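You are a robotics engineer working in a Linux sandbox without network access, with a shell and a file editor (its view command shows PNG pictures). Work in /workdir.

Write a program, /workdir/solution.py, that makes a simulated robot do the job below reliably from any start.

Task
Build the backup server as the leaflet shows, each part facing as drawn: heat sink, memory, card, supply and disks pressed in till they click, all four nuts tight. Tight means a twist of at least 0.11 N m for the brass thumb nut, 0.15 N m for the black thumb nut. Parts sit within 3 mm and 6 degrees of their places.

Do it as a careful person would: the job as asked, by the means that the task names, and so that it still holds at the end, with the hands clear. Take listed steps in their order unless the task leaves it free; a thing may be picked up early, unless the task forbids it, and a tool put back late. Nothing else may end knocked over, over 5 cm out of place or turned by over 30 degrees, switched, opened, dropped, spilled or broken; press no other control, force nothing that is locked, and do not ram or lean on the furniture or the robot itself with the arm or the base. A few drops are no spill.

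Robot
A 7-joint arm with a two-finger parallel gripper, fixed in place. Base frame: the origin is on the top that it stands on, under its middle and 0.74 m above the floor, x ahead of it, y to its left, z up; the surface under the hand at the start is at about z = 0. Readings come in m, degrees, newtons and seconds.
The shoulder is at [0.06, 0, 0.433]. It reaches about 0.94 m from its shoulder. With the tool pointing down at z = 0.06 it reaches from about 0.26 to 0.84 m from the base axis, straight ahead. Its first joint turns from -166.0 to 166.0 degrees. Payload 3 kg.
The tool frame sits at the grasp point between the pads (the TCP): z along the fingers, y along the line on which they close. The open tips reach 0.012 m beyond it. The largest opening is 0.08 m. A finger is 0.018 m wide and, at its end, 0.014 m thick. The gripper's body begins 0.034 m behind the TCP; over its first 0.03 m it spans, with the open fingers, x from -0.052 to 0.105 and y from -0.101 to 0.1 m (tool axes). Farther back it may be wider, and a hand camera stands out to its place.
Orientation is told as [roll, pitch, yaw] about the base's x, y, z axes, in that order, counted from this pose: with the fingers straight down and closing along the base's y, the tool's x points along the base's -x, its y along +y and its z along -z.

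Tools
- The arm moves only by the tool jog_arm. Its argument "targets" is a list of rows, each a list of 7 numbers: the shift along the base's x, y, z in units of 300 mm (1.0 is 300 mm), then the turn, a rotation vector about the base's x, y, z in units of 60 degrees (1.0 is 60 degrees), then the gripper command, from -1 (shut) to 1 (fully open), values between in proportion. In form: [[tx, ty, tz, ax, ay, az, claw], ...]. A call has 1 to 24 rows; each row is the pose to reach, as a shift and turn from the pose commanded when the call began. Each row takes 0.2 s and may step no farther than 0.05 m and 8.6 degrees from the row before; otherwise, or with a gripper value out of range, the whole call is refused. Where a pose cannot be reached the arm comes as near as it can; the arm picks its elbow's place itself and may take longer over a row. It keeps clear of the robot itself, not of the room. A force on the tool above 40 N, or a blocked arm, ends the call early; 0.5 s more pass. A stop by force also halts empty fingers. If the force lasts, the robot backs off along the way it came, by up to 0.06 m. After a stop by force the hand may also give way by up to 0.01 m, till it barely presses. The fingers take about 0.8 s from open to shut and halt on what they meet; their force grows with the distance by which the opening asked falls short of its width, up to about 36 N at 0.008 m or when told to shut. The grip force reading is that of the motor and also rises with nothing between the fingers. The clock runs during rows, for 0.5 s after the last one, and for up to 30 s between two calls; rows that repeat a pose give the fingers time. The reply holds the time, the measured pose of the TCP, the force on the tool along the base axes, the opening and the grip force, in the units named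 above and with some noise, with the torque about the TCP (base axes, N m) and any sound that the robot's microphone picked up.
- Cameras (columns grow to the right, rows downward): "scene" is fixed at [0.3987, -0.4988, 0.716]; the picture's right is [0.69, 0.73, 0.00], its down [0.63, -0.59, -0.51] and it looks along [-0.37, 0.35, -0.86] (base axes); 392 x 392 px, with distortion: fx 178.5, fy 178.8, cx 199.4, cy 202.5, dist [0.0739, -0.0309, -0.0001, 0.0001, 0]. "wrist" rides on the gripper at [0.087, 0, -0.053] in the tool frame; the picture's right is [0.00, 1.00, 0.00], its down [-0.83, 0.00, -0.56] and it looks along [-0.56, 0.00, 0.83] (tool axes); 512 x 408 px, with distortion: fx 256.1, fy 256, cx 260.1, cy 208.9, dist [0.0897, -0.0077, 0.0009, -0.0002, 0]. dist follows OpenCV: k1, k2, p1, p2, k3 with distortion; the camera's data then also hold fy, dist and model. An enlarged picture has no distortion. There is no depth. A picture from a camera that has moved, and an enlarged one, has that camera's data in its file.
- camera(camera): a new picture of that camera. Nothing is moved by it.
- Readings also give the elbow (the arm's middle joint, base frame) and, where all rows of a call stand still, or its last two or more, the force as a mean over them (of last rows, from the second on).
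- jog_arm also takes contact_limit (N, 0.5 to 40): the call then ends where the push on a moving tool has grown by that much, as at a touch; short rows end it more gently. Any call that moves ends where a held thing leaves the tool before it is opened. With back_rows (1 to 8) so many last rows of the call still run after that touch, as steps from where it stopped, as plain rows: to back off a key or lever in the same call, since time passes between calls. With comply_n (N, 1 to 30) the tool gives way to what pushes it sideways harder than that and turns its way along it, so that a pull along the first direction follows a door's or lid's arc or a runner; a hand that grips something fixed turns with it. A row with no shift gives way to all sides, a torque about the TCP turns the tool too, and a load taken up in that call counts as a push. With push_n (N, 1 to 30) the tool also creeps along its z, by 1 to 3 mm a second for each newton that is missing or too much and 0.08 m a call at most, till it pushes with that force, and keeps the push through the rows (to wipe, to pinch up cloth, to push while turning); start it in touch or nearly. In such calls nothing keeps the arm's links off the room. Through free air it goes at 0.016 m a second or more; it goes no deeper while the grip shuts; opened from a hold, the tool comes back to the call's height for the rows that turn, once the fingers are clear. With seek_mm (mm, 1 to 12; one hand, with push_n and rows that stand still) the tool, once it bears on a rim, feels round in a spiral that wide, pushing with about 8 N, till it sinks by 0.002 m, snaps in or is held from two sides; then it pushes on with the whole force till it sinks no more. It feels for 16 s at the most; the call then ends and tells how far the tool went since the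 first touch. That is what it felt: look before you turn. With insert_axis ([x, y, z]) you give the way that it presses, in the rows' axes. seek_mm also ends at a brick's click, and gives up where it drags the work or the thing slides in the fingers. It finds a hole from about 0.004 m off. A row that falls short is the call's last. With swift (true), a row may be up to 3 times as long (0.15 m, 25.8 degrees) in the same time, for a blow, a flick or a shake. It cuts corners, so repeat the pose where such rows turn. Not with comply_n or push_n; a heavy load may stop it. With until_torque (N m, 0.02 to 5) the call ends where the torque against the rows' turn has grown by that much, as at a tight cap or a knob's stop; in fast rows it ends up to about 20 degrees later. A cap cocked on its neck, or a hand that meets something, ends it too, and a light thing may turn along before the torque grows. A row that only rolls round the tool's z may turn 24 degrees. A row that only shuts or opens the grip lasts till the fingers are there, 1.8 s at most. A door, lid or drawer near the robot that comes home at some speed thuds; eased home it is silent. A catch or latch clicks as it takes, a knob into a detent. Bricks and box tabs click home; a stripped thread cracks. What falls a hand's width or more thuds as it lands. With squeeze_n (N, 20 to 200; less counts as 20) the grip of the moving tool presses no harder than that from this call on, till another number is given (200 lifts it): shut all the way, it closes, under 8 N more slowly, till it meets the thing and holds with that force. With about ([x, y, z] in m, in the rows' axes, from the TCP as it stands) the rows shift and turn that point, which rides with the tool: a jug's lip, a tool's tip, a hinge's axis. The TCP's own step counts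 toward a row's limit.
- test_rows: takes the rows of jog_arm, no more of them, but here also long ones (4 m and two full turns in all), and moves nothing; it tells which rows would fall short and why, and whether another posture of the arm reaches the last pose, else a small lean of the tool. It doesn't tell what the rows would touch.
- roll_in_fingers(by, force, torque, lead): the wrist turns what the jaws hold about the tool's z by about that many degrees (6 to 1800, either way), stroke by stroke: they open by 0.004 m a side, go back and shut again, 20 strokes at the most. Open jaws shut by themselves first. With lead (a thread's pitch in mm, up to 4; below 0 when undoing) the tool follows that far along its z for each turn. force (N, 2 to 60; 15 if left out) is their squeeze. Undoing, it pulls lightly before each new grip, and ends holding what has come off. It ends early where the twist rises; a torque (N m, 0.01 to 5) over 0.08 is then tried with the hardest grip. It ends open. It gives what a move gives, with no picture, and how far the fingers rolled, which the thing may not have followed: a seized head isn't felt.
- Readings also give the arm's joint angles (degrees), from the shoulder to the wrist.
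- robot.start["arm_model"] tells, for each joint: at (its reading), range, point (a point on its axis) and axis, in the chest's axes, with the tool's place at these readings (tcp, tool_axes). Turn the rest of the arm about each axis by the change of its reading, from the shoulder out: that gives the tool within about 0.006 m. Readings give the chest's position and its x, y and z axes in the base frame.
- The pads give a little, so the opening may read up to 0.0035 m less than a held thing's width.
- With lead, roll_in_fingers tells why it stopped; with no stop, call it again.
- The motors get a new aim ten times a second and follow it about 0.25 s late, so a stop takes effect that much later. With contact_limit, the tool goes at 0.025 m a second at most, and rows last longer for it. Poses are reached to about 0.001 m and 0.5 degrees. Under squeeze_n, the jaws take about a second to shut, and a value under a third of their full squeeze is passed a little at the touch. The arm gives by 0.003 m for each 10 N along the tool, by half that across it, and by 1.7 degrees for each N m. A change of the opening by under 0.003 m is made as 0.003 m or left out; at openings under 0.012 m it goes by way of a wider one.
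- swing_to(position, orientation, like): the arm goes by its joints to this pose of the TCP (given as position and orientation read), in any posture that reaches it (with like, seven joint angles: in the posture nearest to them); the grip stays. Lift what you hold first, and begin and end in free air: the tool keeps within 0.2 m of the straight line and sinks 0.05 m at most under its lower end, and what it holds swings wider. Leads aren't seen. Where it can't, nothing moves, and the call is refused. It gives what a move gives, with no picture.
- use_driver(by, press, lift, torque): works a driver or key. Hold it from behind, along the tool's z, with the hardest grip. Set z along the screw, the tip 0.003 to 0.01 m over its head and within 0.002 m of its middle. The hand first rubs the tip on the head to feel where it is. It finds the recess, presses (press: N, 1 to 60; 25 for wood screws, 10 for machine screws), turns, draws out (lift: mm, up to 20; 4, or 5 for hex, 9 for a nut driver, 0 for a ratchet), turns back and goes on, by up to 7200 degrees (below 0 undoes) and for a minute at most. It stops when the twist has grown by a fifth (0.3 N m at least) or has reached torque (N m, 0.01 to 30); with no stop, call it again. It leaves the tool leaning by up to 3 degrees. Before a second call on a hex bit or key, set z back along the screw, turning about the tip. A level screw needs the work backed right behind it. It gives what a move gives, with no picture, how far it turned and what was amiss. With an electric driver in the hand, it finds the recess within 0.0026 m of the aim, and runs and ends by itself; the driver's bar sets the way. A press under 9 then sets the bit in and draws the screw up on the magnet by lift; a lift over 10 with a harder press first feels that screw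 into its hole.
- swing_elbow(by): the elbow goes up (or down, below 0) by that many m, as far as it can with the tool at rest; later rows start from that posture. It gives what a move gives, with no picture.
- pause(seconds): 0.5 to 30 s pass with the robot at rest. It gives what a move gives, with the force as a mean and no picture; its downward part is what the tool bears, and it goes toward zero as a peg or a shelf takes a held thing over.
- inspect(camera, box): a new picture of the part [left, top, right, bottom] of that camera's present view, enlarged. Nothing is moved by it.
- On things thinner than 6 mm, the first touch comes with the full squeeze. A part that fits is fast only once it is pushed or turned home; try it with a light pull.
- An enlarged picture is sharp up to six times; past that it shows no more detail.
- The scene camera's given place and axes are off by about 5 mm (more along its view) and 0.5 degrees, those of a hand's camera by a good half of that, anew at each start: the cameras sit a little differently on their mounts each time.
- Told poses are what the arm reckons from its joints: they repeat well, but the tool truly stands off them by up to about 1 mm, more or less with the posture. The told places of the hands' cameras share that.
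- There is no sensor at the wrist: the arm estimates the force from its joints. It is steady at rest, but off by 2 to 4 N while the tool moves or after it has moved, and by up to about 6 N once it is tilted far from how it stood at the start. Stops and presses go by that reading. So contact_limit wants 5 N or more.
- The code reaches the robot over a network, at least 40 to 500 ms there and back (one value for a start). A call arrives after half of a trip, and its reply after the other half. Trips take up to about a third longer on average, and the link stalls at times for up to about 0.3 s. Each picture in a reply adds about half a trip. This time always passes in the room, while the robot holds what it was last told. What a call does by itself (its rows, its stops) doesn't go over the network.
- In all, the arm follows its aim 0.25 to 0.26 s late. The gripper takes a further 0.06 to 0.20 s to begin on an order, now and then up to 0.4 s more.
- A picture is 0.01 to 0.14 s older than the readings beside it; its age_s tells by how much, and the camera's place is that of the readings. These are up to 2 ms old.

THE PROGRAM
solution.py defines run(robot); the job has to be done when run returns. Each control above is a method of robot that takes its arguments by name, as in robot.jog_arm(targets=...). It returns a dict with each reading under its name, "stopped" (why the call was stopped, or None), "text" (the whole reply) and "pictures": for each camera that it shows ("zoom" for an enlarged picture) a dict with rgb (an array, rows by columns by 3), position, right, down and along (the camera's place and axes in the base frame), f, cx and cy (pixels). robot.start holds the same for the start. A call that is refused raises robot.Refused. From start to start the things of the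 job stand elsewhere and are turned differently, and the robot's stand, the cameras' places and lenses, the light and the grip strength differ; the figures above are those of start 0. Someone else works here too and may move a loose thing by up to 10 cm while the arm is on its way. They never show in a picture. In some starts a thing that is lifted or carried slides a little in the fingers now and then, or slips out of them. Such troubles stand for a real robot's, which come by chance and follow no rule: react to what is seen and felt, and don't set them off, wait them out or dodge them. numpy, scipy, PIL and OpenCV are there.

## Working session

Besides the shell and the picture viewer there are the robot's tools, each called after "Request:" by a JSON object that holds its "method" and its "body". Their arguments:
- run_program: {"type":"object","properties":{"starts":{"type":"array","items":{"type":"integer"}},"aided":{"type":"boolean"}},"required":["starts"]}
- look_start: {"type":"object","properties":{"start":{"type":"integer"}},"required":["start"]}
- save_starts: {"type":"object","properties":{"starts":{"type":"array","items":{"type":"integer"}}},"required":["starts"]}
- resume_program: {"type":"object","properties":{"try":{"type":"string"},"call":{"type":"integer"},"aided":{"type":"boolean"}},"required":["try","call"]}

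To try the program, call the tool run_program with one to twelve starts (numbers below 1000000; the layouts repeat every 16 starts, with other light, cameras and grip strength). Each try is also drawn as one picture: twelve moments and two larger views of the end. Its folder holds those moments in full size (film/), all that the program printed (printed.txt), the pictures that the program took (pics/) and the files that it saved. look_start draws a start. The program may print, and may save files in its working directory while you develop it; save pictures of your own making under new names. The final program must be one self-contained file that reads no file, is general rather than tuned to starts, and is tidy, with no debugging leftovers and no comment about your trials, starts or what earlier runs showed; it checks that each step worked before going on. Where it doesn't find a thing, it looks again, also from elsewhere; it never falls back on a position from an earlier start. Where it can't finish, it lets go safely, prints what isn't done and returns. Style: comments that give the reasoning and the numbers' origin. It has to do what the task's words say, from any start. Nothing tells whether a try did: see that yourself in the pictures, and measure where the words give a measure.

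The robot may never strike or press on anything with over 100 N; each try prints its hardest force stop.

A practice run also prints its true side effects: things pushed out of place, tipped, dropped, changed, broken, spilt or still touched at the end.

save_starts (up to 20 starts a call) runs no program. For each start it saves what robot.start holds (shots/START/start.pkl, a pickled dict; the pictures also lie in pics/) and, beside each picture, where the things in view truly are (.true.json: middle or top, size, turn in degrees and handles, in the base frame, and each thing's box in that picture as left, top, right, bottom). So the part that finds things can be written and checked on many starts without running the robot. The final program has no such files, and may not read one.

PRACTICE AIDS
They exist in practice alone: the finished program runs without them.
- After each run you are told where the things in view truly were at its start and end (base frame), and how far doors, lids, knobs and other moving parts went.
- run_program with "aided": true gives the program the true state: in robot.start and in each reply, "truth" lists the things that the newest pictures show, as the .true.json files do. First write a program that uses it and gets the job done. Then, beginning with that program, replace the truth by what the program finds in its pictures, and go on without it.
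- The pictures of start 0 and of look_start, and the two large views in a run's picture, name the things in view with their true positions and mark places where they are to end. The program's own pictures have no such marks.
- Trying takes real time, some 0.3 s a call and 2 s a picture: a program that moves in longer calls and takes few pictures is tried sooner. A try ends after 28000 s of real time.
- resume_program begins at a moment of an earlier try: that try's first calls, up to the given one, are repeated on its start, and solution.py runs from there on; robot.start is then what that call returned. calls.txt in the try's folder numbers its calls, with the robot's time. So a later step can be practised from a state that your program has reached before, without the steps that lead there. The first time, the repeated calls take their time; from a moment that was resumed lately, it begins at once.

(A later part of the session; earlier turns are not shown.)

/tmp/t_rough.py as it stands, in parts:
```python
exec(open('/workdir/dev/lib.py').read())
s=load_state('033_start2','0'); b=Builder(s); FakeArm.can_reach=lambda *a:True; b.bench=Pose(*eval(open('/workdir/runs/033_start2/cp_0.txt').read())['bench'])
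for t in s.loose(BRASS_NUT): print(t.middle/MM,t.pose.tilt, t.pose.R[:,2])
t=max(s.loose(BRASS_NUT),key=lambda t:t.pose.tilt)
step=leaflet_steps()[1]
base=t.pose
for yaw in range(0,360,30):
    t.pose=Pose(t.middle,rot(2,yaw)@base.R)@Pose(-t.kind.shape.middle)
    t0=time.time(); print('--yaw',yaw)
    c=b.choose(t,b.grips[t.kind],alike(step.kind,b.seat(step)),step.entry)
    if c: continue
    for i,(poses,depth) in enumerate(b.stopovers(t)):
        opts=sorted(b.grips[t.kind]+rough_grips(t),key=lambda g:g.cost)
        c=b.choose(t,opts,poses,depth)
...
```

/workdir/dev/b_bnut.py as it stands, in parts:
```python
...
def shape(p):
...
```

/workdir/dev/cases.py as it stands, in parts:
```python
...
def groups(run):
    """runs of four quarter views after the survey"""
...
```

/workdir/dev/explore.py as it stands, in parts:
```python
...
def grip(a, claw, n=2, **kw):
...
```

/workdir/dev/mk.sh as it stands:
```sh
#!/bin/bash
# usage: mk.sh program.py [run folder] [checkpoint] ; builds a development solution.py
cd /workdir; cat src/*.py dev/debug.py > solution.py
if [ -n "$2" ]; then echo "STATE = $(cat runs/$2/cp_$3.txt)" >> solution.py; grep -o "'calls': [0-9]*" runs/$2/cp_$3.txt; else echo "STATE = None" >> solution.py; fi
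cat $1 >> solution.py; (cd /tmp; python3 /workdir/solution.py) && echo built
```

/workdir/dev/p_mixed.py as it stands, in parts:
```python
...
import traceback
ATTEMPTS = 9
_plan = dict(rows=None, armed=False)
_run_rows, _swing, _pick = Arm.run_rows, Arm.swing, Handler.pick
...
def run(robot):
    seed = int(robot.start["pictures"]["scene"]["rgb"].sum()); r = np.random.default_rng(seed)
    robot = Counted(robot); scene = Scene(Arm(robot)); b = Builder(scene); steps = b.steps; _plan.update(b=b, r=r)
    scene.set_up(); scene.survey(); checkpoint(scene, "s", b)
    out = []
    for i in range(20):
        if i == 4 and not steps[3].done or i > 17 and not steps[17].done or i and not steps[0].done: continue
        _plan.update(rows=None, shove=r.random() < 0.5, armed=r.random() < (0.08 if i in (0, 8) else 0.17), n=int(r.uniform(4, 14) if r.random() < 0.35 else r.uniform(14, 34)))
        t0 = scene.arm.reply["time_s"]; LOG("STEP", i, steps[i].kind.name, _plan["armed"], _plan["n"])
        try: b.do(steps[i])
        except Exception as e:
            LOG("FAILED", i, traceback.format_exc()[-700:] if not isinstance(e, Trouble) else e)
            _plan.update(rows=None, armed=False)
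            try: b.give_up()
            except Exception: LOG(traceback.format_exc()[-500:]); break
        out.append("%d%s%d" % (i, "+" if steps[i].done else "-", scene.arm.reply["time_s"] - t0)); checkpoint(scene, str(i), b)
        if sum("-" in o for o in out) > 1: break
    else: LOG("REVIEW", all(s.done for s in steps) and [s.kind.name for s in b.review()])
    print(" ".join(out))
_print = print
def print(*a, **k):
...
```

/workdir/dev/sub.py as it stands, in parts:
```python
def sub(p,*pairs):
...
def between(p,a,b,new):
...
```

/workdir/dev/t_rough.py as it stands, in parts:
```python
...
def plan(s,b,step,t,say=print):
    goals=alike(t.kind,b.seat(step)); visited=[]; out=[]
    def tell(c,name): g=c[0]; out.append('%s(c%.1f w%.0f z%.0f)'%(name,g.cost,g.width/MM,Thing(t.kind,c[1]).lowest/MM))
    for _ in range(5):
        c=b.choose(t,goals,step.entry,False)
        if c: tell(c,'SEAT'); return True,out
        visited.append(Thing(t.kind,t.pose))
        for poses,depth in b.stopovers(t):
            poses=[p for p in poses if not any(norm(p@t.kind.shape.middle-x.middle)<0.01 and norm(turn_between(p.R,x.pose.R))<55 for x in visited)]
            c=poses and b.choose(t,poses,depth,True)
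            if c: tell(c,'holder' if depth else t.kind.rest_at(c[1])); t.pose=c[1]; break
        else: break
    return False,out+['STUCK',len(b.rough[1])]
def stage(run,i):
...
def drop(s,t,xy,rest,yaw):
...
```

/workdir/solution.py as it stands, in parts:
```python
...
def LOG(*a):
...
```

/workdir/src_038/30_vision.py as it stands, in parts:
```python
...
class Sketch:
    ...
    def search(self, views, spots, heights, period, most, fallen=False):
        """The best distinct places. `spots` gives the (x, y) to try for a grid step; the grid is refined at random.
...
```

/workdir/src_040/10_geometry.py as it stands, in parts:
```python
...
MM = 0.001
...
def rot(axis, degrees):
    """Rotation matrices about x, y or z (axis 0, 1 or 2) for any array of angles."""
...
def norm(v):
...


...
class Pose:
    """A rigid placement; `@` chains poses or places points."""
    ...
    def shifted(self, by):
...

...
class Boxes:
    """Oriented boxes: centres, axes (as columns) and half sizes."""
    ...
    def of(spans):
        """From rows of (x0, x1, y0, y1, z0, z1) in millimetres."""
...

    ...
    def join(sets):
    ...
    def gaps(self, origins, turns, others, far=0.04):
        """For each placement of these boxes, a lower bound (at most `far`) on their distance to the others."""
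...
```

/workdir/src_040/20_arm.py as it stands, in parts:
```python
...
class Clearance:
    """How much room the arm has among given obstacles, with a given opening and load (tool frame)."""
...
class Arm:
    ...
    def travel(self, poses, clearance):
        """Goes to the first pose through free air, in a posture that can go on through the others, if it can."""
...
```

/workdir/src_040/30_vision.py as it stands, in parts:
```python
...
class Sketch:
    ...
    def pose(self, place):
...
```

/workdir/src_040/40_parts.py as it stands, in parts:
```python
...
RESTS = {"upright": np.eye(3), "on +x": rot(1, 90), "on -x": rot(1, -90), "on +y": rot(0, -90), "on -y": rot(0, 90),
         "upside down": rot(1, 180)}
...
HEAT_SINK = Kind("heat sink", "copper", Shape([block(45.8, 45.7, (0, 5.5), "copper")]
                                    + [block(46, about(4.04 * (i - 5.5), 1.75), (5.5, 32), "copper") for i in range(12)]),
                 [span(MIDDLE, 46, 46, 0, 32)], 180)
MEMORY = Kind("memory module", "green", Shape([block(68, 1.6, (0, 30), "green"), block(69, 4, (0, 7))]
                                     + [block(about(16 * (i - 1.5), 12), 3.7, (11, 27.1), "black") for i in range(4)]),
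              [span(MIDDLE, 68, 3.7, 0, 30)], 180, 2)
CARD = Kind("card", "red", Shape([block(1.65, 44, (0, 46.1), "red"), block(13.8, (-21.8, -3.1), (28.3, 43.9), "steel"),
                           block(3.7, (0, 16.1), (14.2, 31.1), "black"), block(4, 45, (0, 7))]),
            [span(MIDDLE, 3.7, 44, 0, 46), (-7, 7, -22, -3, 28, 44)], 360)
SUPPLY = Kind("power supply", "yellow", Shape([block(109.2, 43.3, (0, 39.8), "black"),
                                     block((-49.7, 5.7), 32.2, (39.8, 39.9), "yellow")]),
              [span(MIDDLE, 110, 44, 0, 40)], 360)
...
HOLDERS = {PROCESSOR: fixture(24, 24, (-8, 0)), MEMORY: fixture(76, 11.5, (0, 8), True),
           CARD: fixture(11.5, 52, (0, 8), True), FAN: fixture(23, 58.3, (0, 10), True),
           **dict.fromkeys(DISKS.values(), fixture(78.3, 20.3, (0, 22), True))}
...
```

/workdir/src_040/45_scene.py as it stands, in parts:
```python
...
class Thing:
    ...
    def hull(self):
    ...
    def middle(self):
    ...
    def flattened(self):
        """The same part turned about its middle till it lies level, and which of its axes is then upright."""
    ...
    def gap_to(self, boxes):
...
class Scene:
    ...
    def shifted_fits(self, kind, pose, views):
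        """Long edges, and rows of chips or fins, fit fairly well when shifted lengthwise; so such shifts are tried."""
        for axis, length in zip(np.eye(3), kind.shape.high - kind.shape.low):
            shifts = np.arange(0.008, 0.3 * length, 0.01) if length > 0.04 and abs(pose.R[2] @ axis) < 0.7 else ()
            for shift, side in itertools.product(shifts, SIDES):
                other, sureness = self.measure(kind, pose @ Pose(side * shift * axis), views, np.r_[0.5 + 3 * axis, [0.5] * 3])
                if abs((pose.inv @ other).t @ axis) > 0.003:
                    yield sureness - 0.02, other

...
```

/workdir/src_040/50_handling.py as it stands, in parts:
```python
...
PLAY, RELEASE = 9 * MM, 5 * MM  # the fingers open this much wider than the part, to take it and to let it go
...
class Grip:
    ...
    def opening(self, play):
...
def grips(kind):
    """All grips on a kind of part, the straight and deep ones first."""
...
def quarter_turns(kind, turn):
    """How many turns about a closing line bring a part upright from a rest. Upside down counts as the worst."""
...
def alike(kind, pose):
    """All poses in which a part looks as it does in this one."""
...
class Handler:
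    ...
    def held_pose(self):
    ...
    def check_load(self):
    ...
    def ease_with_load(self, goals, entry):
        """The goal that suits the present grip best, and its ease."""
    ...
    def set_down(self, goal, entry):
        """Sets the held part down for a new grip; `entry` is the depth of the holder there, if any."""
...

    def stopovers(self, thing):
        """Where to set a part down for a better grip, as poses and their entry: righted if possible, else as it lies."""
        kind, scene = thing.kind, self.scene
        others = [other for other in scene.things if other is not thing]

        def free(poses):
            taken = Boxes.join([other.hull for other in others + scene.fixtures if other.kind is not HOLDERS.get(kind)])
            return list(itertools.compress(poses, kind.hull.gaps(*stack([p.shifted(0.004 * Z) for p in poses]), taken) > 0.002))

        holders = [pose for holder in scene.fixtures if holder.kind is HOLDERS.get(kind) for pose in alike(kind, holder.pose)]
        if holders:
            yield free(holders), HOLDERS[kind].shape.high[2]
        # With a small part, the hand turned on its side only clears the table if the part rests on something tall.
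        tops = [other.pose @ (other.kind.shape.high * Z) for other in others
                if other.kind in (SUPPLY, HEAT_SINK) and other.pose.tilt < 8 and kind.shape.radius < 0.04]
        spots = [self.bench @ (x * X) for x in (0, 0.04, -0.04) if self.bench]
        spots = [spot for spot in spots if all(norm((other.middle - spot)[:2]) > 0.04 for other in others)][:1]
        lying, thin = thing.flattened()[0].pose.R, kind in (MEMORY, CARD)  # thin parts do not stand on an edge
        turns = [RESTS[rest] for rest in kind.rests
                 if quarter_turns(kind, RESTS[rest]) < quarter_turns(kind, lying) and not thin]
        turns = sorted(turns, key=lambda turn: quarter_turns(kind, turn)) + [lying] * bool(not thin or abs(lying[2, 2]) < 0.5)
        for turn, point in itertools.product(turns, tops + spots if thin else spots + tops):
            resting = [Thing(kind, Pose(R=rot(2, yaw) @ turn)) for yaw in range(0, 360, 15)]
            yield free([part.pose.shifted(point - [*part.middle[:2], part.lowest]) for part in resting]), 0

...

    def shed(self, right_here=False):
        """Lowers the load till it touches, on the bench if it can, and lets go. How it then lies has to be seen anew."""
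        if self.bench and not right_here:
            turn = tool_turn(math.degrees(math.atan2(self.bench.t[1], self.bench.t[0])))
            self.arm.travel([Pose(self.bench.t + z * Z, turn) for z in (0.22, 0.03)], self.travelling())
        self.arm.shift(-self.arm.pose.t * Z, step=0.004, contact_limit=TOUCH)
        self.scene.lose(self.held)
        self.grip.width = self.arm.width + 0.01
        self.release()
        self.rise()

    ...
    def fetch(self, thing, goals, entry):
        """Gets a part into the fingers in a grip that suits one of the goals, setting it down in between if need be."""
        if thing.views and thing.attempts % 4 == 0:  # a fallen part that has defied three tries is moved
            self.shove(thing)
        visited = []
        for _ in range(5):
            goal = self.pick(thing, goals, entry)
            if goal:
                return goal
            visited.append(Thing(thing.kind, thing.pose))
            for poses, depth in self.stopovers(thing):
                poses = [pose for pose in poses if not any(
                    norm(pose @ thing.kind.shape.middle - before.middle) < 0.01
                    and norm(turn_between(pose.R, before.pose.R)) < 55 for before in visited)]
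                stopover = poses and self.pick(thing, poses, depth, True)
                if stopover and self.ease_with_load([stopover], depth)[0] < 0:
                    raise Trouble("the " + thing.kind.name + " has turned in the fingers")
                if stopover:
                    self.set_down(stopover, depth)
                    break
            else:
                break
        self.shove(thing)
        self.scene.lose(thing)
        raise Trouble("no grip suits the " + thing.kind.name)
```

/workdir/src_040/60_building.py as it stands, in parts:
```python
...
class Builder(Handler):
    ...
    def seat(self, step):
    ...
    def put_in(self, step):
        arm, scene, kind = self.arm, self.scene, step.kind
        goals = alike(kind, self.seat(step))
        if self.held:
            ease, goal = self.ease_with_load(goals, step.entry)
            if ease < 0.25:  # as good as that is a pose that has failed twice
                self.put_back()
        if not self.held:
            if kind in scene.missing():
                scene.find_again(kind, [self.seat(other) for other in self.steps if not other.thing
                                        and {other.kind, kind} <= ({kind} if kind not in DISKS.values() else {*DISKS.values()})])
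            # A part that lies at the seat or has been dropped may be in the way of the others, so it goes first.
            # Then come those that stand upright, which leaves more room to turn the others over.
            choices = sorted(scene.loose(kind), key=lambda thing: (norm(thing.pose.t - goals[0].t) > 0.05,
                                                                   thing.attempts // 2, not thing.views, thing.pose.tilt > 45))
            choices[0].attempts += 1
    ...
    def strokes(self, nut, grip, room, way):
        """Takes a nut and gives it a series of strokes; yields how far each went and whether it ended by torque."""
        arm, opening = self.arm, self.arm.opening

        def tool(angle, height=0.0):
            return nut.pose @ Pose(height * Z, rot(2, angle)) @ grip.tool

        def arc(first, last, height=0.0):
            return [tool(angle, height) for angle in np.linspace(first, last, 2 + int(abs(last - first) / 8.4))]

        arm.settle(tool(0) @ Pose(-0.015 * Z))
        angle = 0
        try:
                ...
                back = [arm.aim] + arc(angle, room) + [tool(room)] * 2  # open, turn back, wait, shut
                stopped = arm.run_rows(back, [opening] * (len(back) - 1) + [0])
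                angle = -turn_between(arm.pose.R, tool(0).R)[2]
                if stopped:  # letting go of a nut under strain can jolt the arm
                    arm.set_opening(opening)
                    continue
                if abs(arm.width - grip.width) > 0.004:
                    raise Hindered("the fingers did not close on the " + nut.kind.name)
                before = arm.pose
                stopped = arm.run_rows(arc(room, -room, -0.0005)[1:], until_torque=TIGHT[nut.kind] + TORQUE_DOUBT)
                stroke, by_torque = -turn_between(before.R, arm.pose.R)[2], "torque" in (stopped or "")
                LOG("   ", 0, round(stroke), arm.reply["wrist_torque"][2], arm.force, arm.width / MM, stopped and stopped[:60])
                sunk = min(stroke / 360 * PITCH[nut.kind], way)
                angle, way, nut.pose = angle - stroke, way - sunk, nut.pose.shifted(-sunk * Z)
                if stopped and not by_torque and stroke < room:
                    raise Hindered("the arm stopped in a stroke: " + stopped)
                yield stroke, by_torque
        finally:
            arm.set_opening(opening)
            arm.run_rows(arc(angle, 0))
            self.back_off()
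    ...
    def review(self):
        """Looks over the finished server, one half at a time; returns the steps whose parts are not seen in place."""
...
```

```bash
cd /workdir
cat dev/sub.py; cat > /tmp/e.py <<'E'
exec(open('/workdir/dev/sub.py').read())
between('src/50_handling.py','    def stopovers(self, thing):','    def shed(self','''    def holder_places(self, thing):
        """The poses in which a part stands in an empty holder of its kind, and the holder's depth."""
        holder = HOLDERS.get(thing.kind)
        poses = [pose for other in self.scene.fixtures if other.kind is holder for pose in alike(thing.kind, other.pose)]
        return self.vacant(thing, poses, holder), holder and holder.shape.high[2]

    def vacant(self, thing, poses, holder=None):
        """Those of the poses in which a part would not run into anything but a given kind of holder."""
        taken = Boxes.join([other.hull for other in self.scene.things + self.scene.fixtures
                            if other is not thing and other.kind is not holder])
        return [pose for pose in poses if Thing(thing.kind, pose.shifted(0.004 * Z)).gap_to(taken) > 0.002]

    def resting_places(self, thing):
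        """Sets of poses to lay a part down in, on the bench or on something tall: righted if possible, else as it lies."""
        kind, thin = thing.kind, thing.kind in (MEMORY, CARD)  # thin parts do not stand on an edge
        others = [other for other in self.scene.things if other is not thing]
        # With a small part, the hand turned on its side only clears the table if the part rests on something tall.
        # On the long supply it also has to lie near an end.
        tops = [other.pose @ (other.kind.shape.high * Z + x * X) for other in others
                if other.kind in (SUPPLY, HEAT_SINK) and other.pose.tilt < 8 and kind.shape.radius < 0.04
                for x in ((0.034, -0.034) if thin and other.kind is SUPPLY else (0,))]
        spots = [self.bench @ (x * X) for x in (0, 0.04, -0.04) if self.bench]
        spots = [spot for spot in spots if all(norm((other.middle - spot)[:2]) > 0.04 for other in others)][:1]
        lying = thing.flattened()[0].pose.R
        turns = [RESTS[rest] for rest in kind.rests
                 if quarter_turns(kind, RESTS[rest]) < quarter_turns(kind, lying) and not thin]
        turns = sorted(turns, key=lambda turn: quarter_turns(kind, turn)) + [lying] * bool(not thin or abs(lying[2, 2]) < 0.5)
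        for turn, point in itertools.product(turns, spots + tops):
            resting = [Thing(kind, Pose(R=rot(2, yaw) @ turn)) for yaw in range(0, 360, 15)]
            yield self.vacant(thing, [part.pose.shifted(point - [*part.middle[:2], part.lowest]) for part in resting])

    def stopovers(self, thing, goals, entry):
        """Where to set a part down for a better grip, as poses and their entry. First comes its holder, then the
        places from which one more grip brings it there or to a goal, and then the others."""
        obstacles, holders, places = self.scene.obstacles(thing), self.holder_places(thing), list(self.resting_places(thing))

        def suits(grip, poses, play, rise):
            return any(self.ease(pose @ grip.tool, Clearance(obstacles, grip.opening(play)), rise) > 1.3 for pose in poses)

        yield holders
        onward = [grip for grip in self.grips[thing.kind] if thing.kind.period  # a round part has grips from all sides
                  and any(suits(grip, poses, RELEASE, 0.03 + depth) for poses, depth in ((goals, entry), holders) if poses)]
        for poses in places:
            yield [pose for pose in poses if any(suits(grip, [pose], PLAY, 0.05) for grip in onward)], 0
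        yield from ((poses, 0) for poses in places)

    def ease_at_stopover(self, poses, entry):
        """As ease_with_load, but fingertips that reach a little below the part do no harm here."""
        ease, goal = self.ease_with_load([pose.shifted(0.003 * Z) for pose in poses], entry)
        return ease, goal and goal.shifted(-0.003 * Z)

    def put_back(self, goals=(), entry=0):
        """Gets rid of the held part, at a stopover if the grip allows it."""
        self.held.pose = self.held_pose()
        for poses, depth in self.stopovers(self.held, goals, entry):
            ease, goal = self.ease_at_stopover(poses, depth)
            if ease > 0:
                try:
                    return self.set_down(goal, depth)
                except Hindered:
                    self.check_load()
        self.shed()

''')
sub('src/50_handling.py',
('for poses, depth in self.stopovers(thing):','for poses, depth in self.stopovers(thing, goals, entry):'),
('self.ease_with_load([stopover], depth)[0] < 0','self.ease_at_stopover([stopover], depth)[0] < 0'))
sub('src/60_building.py',('''twice
                self.put_back()''','''twice
                self.put_back(goals, step.entry)'''))
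sub('src/45_scene.py',('np.arange(0.008, 0.3 * length, 0.01) if length > 0.04 and','np.arange(0.008, max(0.3 * length, 0.02), 0.01) if length > 0.028 and'))
E
python3 /tmp/e.py; grep -n "def between" -A8 dev/sub.py >/dev/null; sed -i 's/b.stopovers(t):/b.stopovers(t,goals,step.entry):/' dev/t_rough.py; grep -n "stopovers" dev/*.py | cut -c1-150; ls runs | grep -E "^0(36|39|40)" | tr '\n' ' '
```

```text
def sub(p,*pairs):
    p='/workdir/'+p; s=open(p).read()
    for a,b in pairs:
        assert s.count(a)==1,(p,a,s.count(a))
        s=s.replace(a,b)
    open(p,'w').write(s)
def between(p,a,b,new):
    p='/workdir/'+p; s=open(p).read(); assert s.count(a)==1,(a,s.count(a))
    i=s.index(a); j=s.index(b,i) if b else len(s)
    open(p,'w').write(s[:i]+new+s[j:])
dev/t_rough.py:12:        for poses,depth in b.stopovers(t,goals,step.entry):
036_start0 036_start1 036_start13 036_start2 036_start4 036_start7 036_start8 036_start9 039_start18 039_start19 039_start20 039_start21 039_start22 039_start23 039_start25 039_start26 039_start27 039_start28 039_start30 039_start31 040_start33 040_start34 040_start36 040_start37 040_start38 040_start39 040_start40 040_start41 040_start42 040_start43 040_start45 040_start46 
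```

```bash
cd /workdir; cat > dev/t_thin.py <<'E'
exec(open('/workdir/dev/t_rough.py').read().split("if __name__")[0])
cases=eval(sys.argv[1])
for run in sys.argv[2:]:
    rnd=np.random.default_rng(int(run[-2:]))
    for i,rest in cases:
        s,b,step,t=stage(run,i); home=t.middle[:2]; seat=b.seat(step).t[:2]
        for _ in range(80):
            drop(s,t,home+(seat-home)*rnd.uniform(0,1)+rnd.normal(0,0.04,2),rest,rnd.uniform(0,360))
            if t.lowest<0.02 and t.hull.gaps(np.zeros((1,3)),np.eye(3)[None],Boxes.of([(-300,145,-130,215,0,101)]))[0]>0: break
        m=(t.middle/MM).round(); t0=time.time(); print(run[-2:],t.kind.name,rest,m,*plan(s,b,step,t),round(time.time()-t0),flush=True)
E
export OPENBLAS_NUM_THREADS=1; (timeout 560 python3 dev/t_thin.py "[(5,'on +y'),(6,'on -y')]" 040_start{36,40,45,33,34,37} > /tmp/a.txt 2>&1 &  timeout 560 python3 dev/t_thin.py "[(5,'on +y'),(6,'on -y')]" 040_start{38,39,41,42,43,46} > /tmp/b.txt 2>&1; wait); cat /tmp/a.txt /tmp/b.txt
```

```text
36 memory module on +y [289. 231.  18.] True ['on +y(c1.8 w69 z48)', 'SEAT(c2.3 w68 z18)'] 7
36 memory module on -y [330. 265.  18.] True ['on -y(c2.0 w69 z48)', 'SEAT(c1.6 w68 z18)'] 8
40 memory module on +y [549.  -3.  18.] True ['on +y(c2.0 w69 z48)', 'SEAT(c2.3 w68 z18)'] 6
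40 memory module on -y [524. -25.  18.] True ['on -y(c3.1 w69 z48)', 'SEAT(c1.4 w68 z18)'] 6
45 memory module on +y [317. 192.  10.] True ['on +y(c3.8 w45 z48)', 'SEAT(c2.0 w68 z18)'] 7
45 memory module on -y [334. 226.  18.] True ['on -y(c1.8 w69 z48)', 'SEAT(c1.9 w68 z18)'] 9
33 memory module on +y [286. 154.  10.] True ['on +y(c3.1 w69 z48)', 'SEAT(c2.3 w68 z18)'] 6
33 memory module on -y [437. 196.  18.] True ['on -y(c2.5 w69 z48)', 'SEAT(c1.9 w68 z18)'] 6
34 memory module on +y [308. 346.  10.] True ['on +y(c2.5 w69 z49)', 'SEAT(c2.3 w68 z18)'] 8
34 memory module on -y [349. 192.  18.] True ['on -y(c3.4 w45 z49)', 'SEAT(c1.6 w68 z18)'] 8
37 memory module on +y [376. 192.  18.] True ['on +y(c2.4 w69 z48)', 'SEAT(c1.4 w68 z18)'] 6
37 memory module on -y [413. 168.  18.] True ['on -y(c1.8 w69 z48)', 'SEAT(c1.4 w68 z18)'] 7
38 memory module on +y [345. 239.  10.] True ['on +y(c2.7 w69 z48)', 'SEAT(c1.4 w68 z18)'] 6
38 memory module on -y [454. 331.  10.] True ['on -y(c2.5 w69 z48)', 'SEAT(c1.4 w68 z18)'] 6
39 memory module on +y [399. 230.  18.] True ['on +y(c3.2 w69 z50)', 'SEAT(c2.2 w68 z18)'] 5
39 memory module on -y [315. 226.  18.] True ['on -y(c2.5 w69 z50)', 'SEAT(c2.2 w68 z18)'] 8
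41 memory module on +y [366. 143.  18.] True ['on +y(c3.4 w45 z48)', 'SEAT(c1.8 w68 z18)'] 6
41 memory module on -y [295. 162.  18.] True ['on -y(c2.0 w69 z48)', 'SEAT(c2.1 w68 z18)'] 8
42 memory module on +y [314. 206.  10.] True ['on +y(c3.1 w69 z48)', 'SEAT(c2.3 w68 z18)'] 6
42 memory module on -y [372. 310.  10.] True ['on -y(c2.5 w69 z48)', 'SEAT(c2.1 w68 z18)'] 7
43 memory module on +y [337. 128.   2.] True ['on +y(c2.5 w69 z48)', 'SEAT(c1.4 w68 z18)'] 5
43 memory module on -y [416. 141.  10.] True ['on -y(c3.1 w30 z48)', 'SEAT(c1.4 w68 z18)'] 6
46 memory module on +y [352. 227.  18.] True ['on +y(c2.5 w30 z48)', 'SEAT(c2.3 w68 z18)'] 10
46 memory module on -y [227. 222.  10.] True ['on -y(c3.8 w36 z48)', 'SEAT(c1.4 w68 z18)'] 5
```

```bash
cd /workdir; cat > dev/t_pace.py <<'E'
import re,sys,glob,numpy as np
for run in sorted(glob.glob('/workdir/runs/040_*')):
    prev=None; groups={}
    for l in open(run+'/trace.txt'):
        m=re.search(r"^(\d+) jog_arm (\d+) (\{.*\}) t \S+ \[([^]]*)\] \[([^]]*)\].* q \[([^]]*)\]",l)
        if not m: continue
        q=np.array(m[6].split(),float); pos=np.array(m[4].split(),float); yaw=float(m[5].split(',')[2])
        if 'until_torque' in m[3] and prev is not None and 'torque grew' not in l:
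            d=abs((yaw-prev[1]+180)%360-180)
            groups.setdefault((round(pos[2]/100),)+tuple((pos[:2]/60).round()),[]).append((d,abs(q-prev[0])[:4].max(),abs(q-prev[0])[4:6].max(),int(m[2]),'passed its limit' in l,np.linalg.norm((pos-prev[2])[:2])))
        prev=q,yaw,pos
    for k,v in groups.items():
        v=np.array(v,float)
        if len(v)>5: print(run[-2:],len(v),'stroke %.0f big joints %.0f wrist %.0f rows %.0f  per row %.1f  stops %d  drift %.1f'%(*np.median(v[:,:4],0),np.median(v[:,1]/v[:,3]),v[:,4].sum(),np.median(v[:,5])))
E
python3 dev/t_pace.py
```

```text
33 39 stroke 60 big joints 21 wrist 11 rows 8  per row 2.6  stops 0  drift 0.2
33 16 stroke 120 big joints 33 wrist 34 rows 15  per row 2.2  stops 0  drift 0.3
33 18 stroke 120 big joints 12 wrist 44 rows 15  per row 0.8  stops 0  drift 0.3
33 25 stroke 84 big joints 20 wrist 19 rows 11  per row 1.8  stops 0  drift 0.6
34 25 stroke 88 big joints 28 wrist 15 rows 11  per row 2.5  stops 0  drift 0.3
34 20 stroke 120 big joints 35 wrist 18 rows 15  per row 2.3  stops 0  drift 0.4
34 19 stroke 120 big joints 42 wrist 32 rows 15  per row 2.8  stops 0  drift 5.8
34 25 stroke 84 big joints 5 wrist 5 rows 11  per row 0.5  stops 0  drift 1.5
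36 55 stroke 52 big joints 34 wrist 22 rows 7  per row 4.9  stops 0  drift 2.2
36 18 stroke 120 big joints 39 wrist 19 rows 15  per row 2.6  stops 0  drift 0.9
37 23 stroke 96 big joints 30 wrist 17 rows 12  per row 2.5  stops 0  drift 0.5
37 21 stroke 120 big joints 29 wrist 44 rows 15  per row 1.9  stops 0  drift 0.4
37 16 stroke 120 big joints 34 wrist 42 rows 15  per row 2.3  stops 0  drift 1.3
37 25 stroke 84 big joints 18 wrist 22 rows 11  per row 1.6  stops 0  drift 0.8
38 22 stroke 92 big joints 21 wrist 31 rows 11  per row 1.9  stops 0  drift 1.1
38 18 stroke 120 big joints 27 wrist 44 rows 15  per row 1.8  stops 0  drift 1.7
38 20 stroke 112 big joints 47 wrist 33 rows 14  per row 3.4  stops 0  drift 5.7
38 25 stroke 84 big joints 4 wrist 4 rows 11  per row 0.4  stops 0  drift 0.4
39 55 stroke 52 big joints 17 wrist 21 rows 7  per row 2.4  stops 0  drift 3.3
39 20 stroke 120 big joints 37 wrist 18 rows 15  per row 2.5  stops 0  drift 0.9
39 32 stroke 84 big joints 36 wrist 30 rows 11  per row 3.3  stops 0  drift 2.7
39 18 stroke 120 big joints 10 wrist 67 rows 15  per row 0.7  stops 0  drift 2.2
40 17 stroke 120 big joints 14 wrist 10 rows 15  per row 0.9  stops 0  drift 0.3
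40 18 stroke 120 big joints 25 wrist 18 rows 15  per row 1.7  stops 0  drift 1.9
41 75 stroke 36 big joints 33 wrist 19 rows 5  per row 6.6  stops 0  drift 3.1
41 20 stroke 120 big joints 38 wrist 19 rows 15  per row 2.5  stops 0  drift 0.5
41 17 stroke 120 big joints 44 wrist 31 rows 15  per row 2.9  stops 0  drift 6.9
41 26 stroke 84 big joints 1 wrist 1 rows 11  per row 0.1  stops 0  drift 0.3
42 40 stroke 56 big joints 19 wrist 10 rows 7  per row 2.7  stops 0  drift 0.2
42 17 stroke 120 big joints 28 wrist 43 rows 15  per row 1.9  stops 0  drift 0.5
42 23 stroke 120 big joints 40 wrist 32 rows 15  per row 2.7  stops 0  drift 5.2
42 23 stroke 84 big joints 6 wrist 6 rows 11  per row 0.5  stops 0  drift 0.3
43 20 stroke 120 big joints 40 wrist 20 rows 15  per row 2.7  stops 0  drift 0.4
43 23 stroke 120 big joints 33 wrist 18 rows 15  per row 2.2  stops 0  drift 0.5
43 18 stroke 120 big joints 24 wrist 40 rows 15  per row 1.6  stops 0  drift 0.4
43 25 stroke 84 big joints 17 wrist 17 rows 11  per row 1.5  stops 0  drift 1.0
45 87 stroke 32 big joints 33 wrist 19 rows 4  per row 8.2  stops 16  drift 0.8
45 19 stroke 120 big joints 39 wrist 22 rows 15  per row 2.6  stops 0  drift 1.4
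46 52 stroke 52 big joints 33 wrist 28 rows 7  per row 4.7  stops 0  drift 3.5
46 24 stroke 120 big joints 36 wrist 20 rows 15  per row 2.4  stops 0  drift 1.0
46 31 stroke 80 big joints 40 wrist 29 rows 10  per row 4.0  stops 0  drift 2.8
46 18 stroke 120 big joints 29 wrist 40 rows 15  per row 1.9  stops 0  drift 0.5
```

```bash
cd /workdir; cat > /tmp/e.py <<'E'
exec(open('/workdir/dev/sub.py').read())
sub('src/60_building.py',
('''        arm, opening = self.arm, self.arm.opening

        def tool(angle''','''        arm, opening, pace = self.arm, self.arm.opening, 4  # degrees a row

        def tool(angle'''),
('''            return [tool(angle, height) for angle in np.linspace(first, last, 2 + int(abs(last - first) / 8.4))]
''','''            count = min(2 + int(abs(last - first) / pace), 20)
            return [tool(angle, height) for angle in np.linspace(first, last, count)]
'''),
('''                before = arm.pose
''','''                before, posture = arm.pose, arm.q
'''),
('''                sunk = min(stroke''','''                # Close to its foot the whole arm swings round for a stroke. If that is quick, the hand strays from
                # the nut's axis and wrenches it, so the large joints are kept to some 3 degrees a row.
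                pace = np.clip(3 * (stroke + 1) / (abs(arm.q - posture)[:4].max() + 1), 2, 8.4)
                sunk = min(stroke'''))
E
python3 /tmp/e.py
cat > dev/p_thin.py <<'E'
exec_src = None
E
python3 - <<'E'
s=open('/workdir/dev/p_mixed.py').read()
s=s.replace("ATTEMPTS = 9\n","ATTEMPTS = 12\n").replace("for i in range(20):","for i in range(8):")
s=s.replace('shove=r.random() < 0.5, armed=r.random() < (0.08 if i in (0, 8) else 0.17)','shove=False, armed=r.random() < {3: 0.3, 5: 0.8, 6: 0.8, 7: 0.9}.get(i, 0)')
s=s.replace('''    else: LOG("REVIEW", all(s.done for s in steps) and [s.kind.name for s in b.review()])\n''','')
open('/workdir/dev/p_thin.py','w').write(s)
E
tail -22 dev/p_thin.py; cat dev/t_smoke.py | head -30; dev/mk.sh dev/p_thin.py; python3 dev/lint.py solution.py | grep -v ^unused
```

```text
Scene.find_again = _find2
def run(robot):
    seed = int(robot.start["pictures"]["scene"]["rgb"].sum()); r = np.random.default_rng(seed)
    robot = Counted(robot); scene = Scene(Arm(robot)); b = Builder(scene); steps = b.steps; _plan.update(b=b, r=r)
    scene.set_up(); scene.survey(); checkpoint(scene, "s", b)
    out = []
    for i in range(8):
        if i == 4 and not steps[3].done or i > 17 and not steps[17].done or i and not steps[0].done: continue
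        _plan.update(rows=None, shove=False, armed=r.random() < {3: 0.3, 5: 0.8, 6: 0.8, 7: 0.9}.get(i, 0), n=int(r.uniform(4, 14) if r.random() < 0.35 else r.uniform(14, 34)))
        t0 = scene.arm.reply["time_s"]; LOG("STEP", i, steps[i].kind.name, _plan["armed"], _plan["n"])
        try: b.do(steps[i])
        except Exception as e:
            LOG("FAILED", i, traceback.format_exc()[-700:] if not isinstance(e, Trouble) else e)
            _plan.update(rows=None, armed=False)
            try: b.give_up()
            except Exception: LOG(traceback.format_exc()[-500:]); break
        out.append("%d%s%d" % (i, "+" if steps[i].done else "-", scene.arm.reply["time_s"] - t0)); checkpoint(scene, str(i), b)
        if sum("-" in o for o in out) > 1: break
    print(" ".join(out))
_print = print
def print(*a, **k):
    if k or a and str(a[0])[:1] == "0": _print(*a, **k)
exec(open('/workdir/dev/lib.py').read())
_calls=[0]
run='038_start3'; s=load_state(run,'0'); b=Builder(s)
def ld(n,thing=None):
    v=loadv(f'/workdir/runs/{run}/v{n:03d}.pkl'); v.screens=v.screens[:1]+s.screens()[1:]; return v
s.arm.width=0; s.arm.set_opening=lambda *a:None; s.go_look=lambda *a:True
s.things=[t for t in s.things if t.kind is not SUPPLY or s.lost.append(t)]
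q=itertools.cycle([59,63]); s.quarters=lambda:[ld(n+k) for n in [next(q)] for k in range(4)]
c=itertools.cycle([59,63])
def cu(points,m,sought=None):
    n=next(c); return max((ld(n+k) for k in range(4)),key=lambda v:v.shows(v.project(points)).sum())
s.close_up=cu
s.find_again(SUPPLY,[s.lost[0].pose]); print([(t.kind.name,(t.middle/MM).round(),round(t.pose.tilt)) for t in s.things if t.views],[k.name for k in s.missing()])
# the in-hand correction
for run,n in (('038_start14',100),('038_start15',104),('036_start0',71),('038_start15',125)):
    v=loadv(f'/workdir/runs/{run}/v{n:03d}.pkl'); s=offline_scene(v); s.arm=FakeArm(); b=Builder(s); s.arm.pose=v.tool; s.arm.width=v.width; s.arm.has_lost_load=False
    t=min(s.things[1:],key=lambda t:norm(t.middle-v.tool.t)); v.screens=[x for x in v.screens if x[1] is not t.pose]; p0=t.pose
    b.held=t; b.taken=t.pose.inv@v.tool; b.grip=Grip(b.taken,v.width); s.close_up=lambda *a:v; b.look_at_load(); print('=>',(p0.inv@t.pose).t/MM)
built
once STATE
once Y
once restore
```

```bash
cd /workdir; export OPENBLAS_NUM_THREADS=1; (timeout 500 python3 dev/t_thin.py "[(7,'on +x'),(3,'upside down'),(9,'on +x'),(12,'on +y'),(8,'on +y'),(4,'on +x')]" 040_start{36,40,45} > /tmp/a.txt 2>&1 &  timeout 500 python3 dev/t_thin.py "[(7,'on -x'),(3,'upside down'),(10,'on +x'),(15,'on -y'),(17,'on +x'),(4,'upside down')]" 040_start{38,39,41} > /tmp/b.txt 2>&1; wait); cat /tmp/a.txt /tmp/b.txt
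```

```text
36 card on +x [231. 217.  23.] True ['on +x(c3.0 w53 z48)', 'holder(c2.4 w44 z8)', 'SEAT(c0.0 w14 z18)'] 27
36 processor upside down [179. 358.  11.] True ['on +x(c3.3 w34 z48)', 'upright(c1.6 w34 z16)', 'SEAT(c0.0 w34 z18)'] 52
36 fan on +x [ 189. -264.   16.] True ['upright(c4.1 w69 z48)', 'SEAT(c0.9 w15 z8)'] 13
36 orange disk on +y [ 209. -234.   24.] True ['on +y(c3.1 w70 z8)', 'holder(c2.8 w71 z8)', 'SEAT(c0.2 w70 z8)'] 19
36 power supply on +y [ 151. -259.   30.] True ['on +x(c3.8 w56 z8)', 'SEAT(c2.1 w43 z8)'] 10
36 heat sink on +x [ 66. 253.  23.] True ['upright(c2.8 w46 z8)', 'SEAT(c0.4 w46 z24)'] 11
40 card on +x [461.  31.  24.] True ['SEAT(c2.4 w44 z18)'] 1
40 processor upside down [441. 119.  11.] True ['on +y(c4.3 w40 z40)', 'SEAT(c1.9 w34 z18)'] 51
40 fan on +x [ 111. -253.   16.] True ['on +x(c3.8 w68 z48)', 'SEAT(c2.1 w50 z8)'] 16
40 orange disk on +y [ 110. -201.   24.] True ['on +y(c2.9 w29 z8)', 'holder(c2.7 w71 z8)', 'SEAT(c0.2 w70 z8)'] 14
40 power supply on +y [ 128. -192.   40.] True ['on +x(c4.0 w46 z8)', 'SEAT(c1.4 w43 z8)'] 9
40 heat sink on +x [460. 241.  31.] True ['SEAT(c2.1 w46 z24)'] 1
45 card on +x [207. 187.  10.] True ['on +x(c3.8 w46 z48)', 'holder(c2.5 w44 z8)', 'SEAT(c0.0 w14 z18)'] 16
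45 processor upside down [192. 252.  19.] True ['upside down(c3.2 w49 z48)', 'on +x(c3.1 w34 z40)', 'upright(c1.3 w34 z16)', 'SEAT(c1.2 w34 z18)'] 137
45 fan on +x [ 223. -310.   26.] True ['on +x(c3.6 w69 z48)', 'holder(c1.7 w50 z8)', 'upright(c1.4 w50 z8)', 'SEAT(c0.9 w15 z8)'] 36
45 orange disk on +y [ 311. -200.  134.] True ['holder(c2.2 w70 z8)', 'SEAT(c0.2 w70 z8)'] 3
45 power supply on +y [  88. -219.   30.] True ['on +x(c2.4 w40 z8)', 'SEAT(c1.4 w43 z8)'] 9
45 heat sink on +x [159. 290.  31.] True ['on +x(c1.8 w32 z8)', 'upright(c1.9 w46 z8)', 'SEAT(c1.9 w46 z24)'] 44
38 card on -x [297. 257.  10.] True ['on -x(c2.4 w46 z48)', 'holder(c2.4 w44 z8)', 'SEAT(c0.0 w14 z18)'] 17
38 processor upside down [269. 470.  11.] True ['on -x(c3.3 w34 z40)', 'SEAT(c1.6 w34 z18)'] 56
38 fan on +x [ 267. -150.   26.] True ['on +x(c3.2 w68 z48)', 'SEAT(c2.1 w50 z8)'] 18
38 orange disk on -y [ 260. -203.   24.] True ['holder(c2.4 w71 z8)', 'SEAT(c0.9 w29 z8)'] 3
38 clamp bar on +x [ 283. -199.   26.] True ['on +y(c2.3 w10 z8)', 'SEAT(c1.9 w16 z109)'] 6
38 heat sink upside down [245. 340.  24.] True ['on +x(c3.1 w46 z8)', 'SEAT(c1.9 w46 z24)'] 22
39 card on -x [255. 204.  15.] False ['on -x(c1.8 w45 z8)', 'on -x(c3.1 w44 z8)', 'on -x(c3.1 w44 z8)', 'on -x(c3.1 w44 z8)', 'on -x(c3.1 w44 z8)', 'STUCK', 720] 105
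39 processor upside down [112. 420.  11.] True ['on +x(c3.2 w34 z46)', 'upright(c1.6 w34 z16)', 'SEAT(c0.0 w34 z18)'] 30
39 fan on +x [ 250. -280.   16.] True ['holder(c5.2 w58 z8)', 'SEAT(c1.4 w50 z8)'] 4
39 orange disk on -y [ 221. -229.   24.] True ['on -y(c3.1 w70 z8)', 'holder(c2.4 w71 z8)', 'SEAT(c0.2 w70 z8)'] 17
39 clamp bar on +x [ 245. -441.    8.] True ['on +y(c3.1 w10 z8)', 'SEAT(c1.9 w16 z109)'] 10
39 heat sink upside down [184. 247.  24.] True ['on +x(c4.0 w53 z8)', 'upright(c1.9 w46 z8)', 'SEAT(c0.6 w46 z24)'] 31
41 card on -x [185. 128.  24.] False ['on -x(c4.0 w53 z8)', 'on -x(c3.1 w44 z8)', 'on -x(c3.1 w44 z8)', 'on -x(c3.1 w44 z8)', 'on -x(c3.1 w44 z8)', 'STUCK', 720] 104
```

```bash
cd /workdir; cat > /tmp/e.py <<'E'
exec(open('/workdir/dev/sub.py').read())
sub('src/50_handling.py',('itertools.product(turns, spots + tops):','itertools.product(turns, tops + spots if thin else spots + tops):'))
E
python3 /tmp/e.py; export OPENBLAS_NUM_THREADS=1; (timeout 500 python3 dev/t_thin.py "[(7,'on +x'),(7,'on -x')]" 040_start{39,41,33,34} > /tmp/a.txt 2>&1 &  timeout 500 python3 dev/t_thin.py "[(7,'on -x'),(7,'on +x')]" 040_start{37,41,42,43,46} > /tmp/b.txt 2>&1; wait); cat /tmp/a.txt /tmp/b.txt
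```

```text
39 card on +x [255. 204.  15.] True ['on +x(c2.8 w51 z50)', 'holder(c2.7 w44 z8)', 'SEAT(c0.0 w14 z18)'] 16
39 card on -x [256. 206.  10.] True ['on -x(c2.6 w45 z50)', 'holder(c4.3 w51 z8)', 'SEAT(c0.0 w14 z18)'] 19
41 card on +x [216. 134.  10.] False ['STUCK', 250] 12
41 card on -x [274. 152.  10.] True ['on -x(c2.4 w46 z48)', 'holder(c3.8 w51 z8)', 'SEAT(c0.0 w14 z18)'] 18
33 card on +x [264. 175.  23.] True ['SEAT(c2.7 w44 z18)'] 1
33 card on -x [323. 133.  24.] True ['on -x(c2.4 w46 z48)', 'holder(c1.7 w44 z8)', 'SEAT(c0.0 w14 z18)'] 15
34 card on +x [243. 347.  15.] True ['on +x(c2.9 w44 z49)', 'SEAT(c2.1 w44 z18)'] 24
34 card on -x [282. 194.  10.] True ['on -x(c2.4 w46 z49)', 'holder(c2.4 w44 z8)', 'SEAT(c0.0 w14 z18)'] 13
37 card on -x [353. 116.  24.] True ['holder(c2.7 w44 z8)', 'SEAT(c0.0 w14 z18)'] 4
37 card on +x [321. 202.  18.] True ['holder(c3.7 w45 z8)', 'SEAT(c0.0 w14 z18)'] 8
41 card on -x [185. 128.  24.] True ['on -x(c4.0 w53 z48)', 'on -x(c2.8 w53 z48)', 'holder(c3.8 w51 z8)', 'SEAT(c0.0 w14 z18)'] 45
41 card on +x [216. 134.  10.] False ['STUCK', 250] 11
42 card on -x [235. 198.  15.] True ['on -x(c2.1 w45 z48)', 'holder(c1.7 w44 z8)', 'SEAT(c0.0 w14 z18)'] 14
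42 card on +x [241. 240.  15.] True ['on +x(c2.7 w46 z48)', 'SEAT(c2.1 w44 z18)'] 18
43 card on -x [337. 132.   7.] True ['on -x(c2.8 w51 z48)', 'holder(c2.4 w44 z8)', 'SEAT(c0.0 w14 z18)'] 16
43 card on +x [346. 190.  23.] True ['on +x(c2.7 w44 z48)', 'SEAT(c2.7 w44 z18)'] 19
46 card on -x [261. 212.  15.] False ['on -x(c1.8 w45 z48)', 'on -x(c2.5 w46 z48)', 'on -x(c3.1 w44 z48)', 'on -x(c2.7 w44 z48)', 'holder(c4.3 w51 z8)', 'STUCK', 718] 95
46 card on +x [203. 249.  18.] True ['holder(c2.7 w44 z8)', 'SEAT(c0.0 w14 z18)'] 4
```

```bash
cd /workdir; rm -rf src_041; cp -r src src_041; dev/mk.sh dev/p_thin.py
```

```text
built
```

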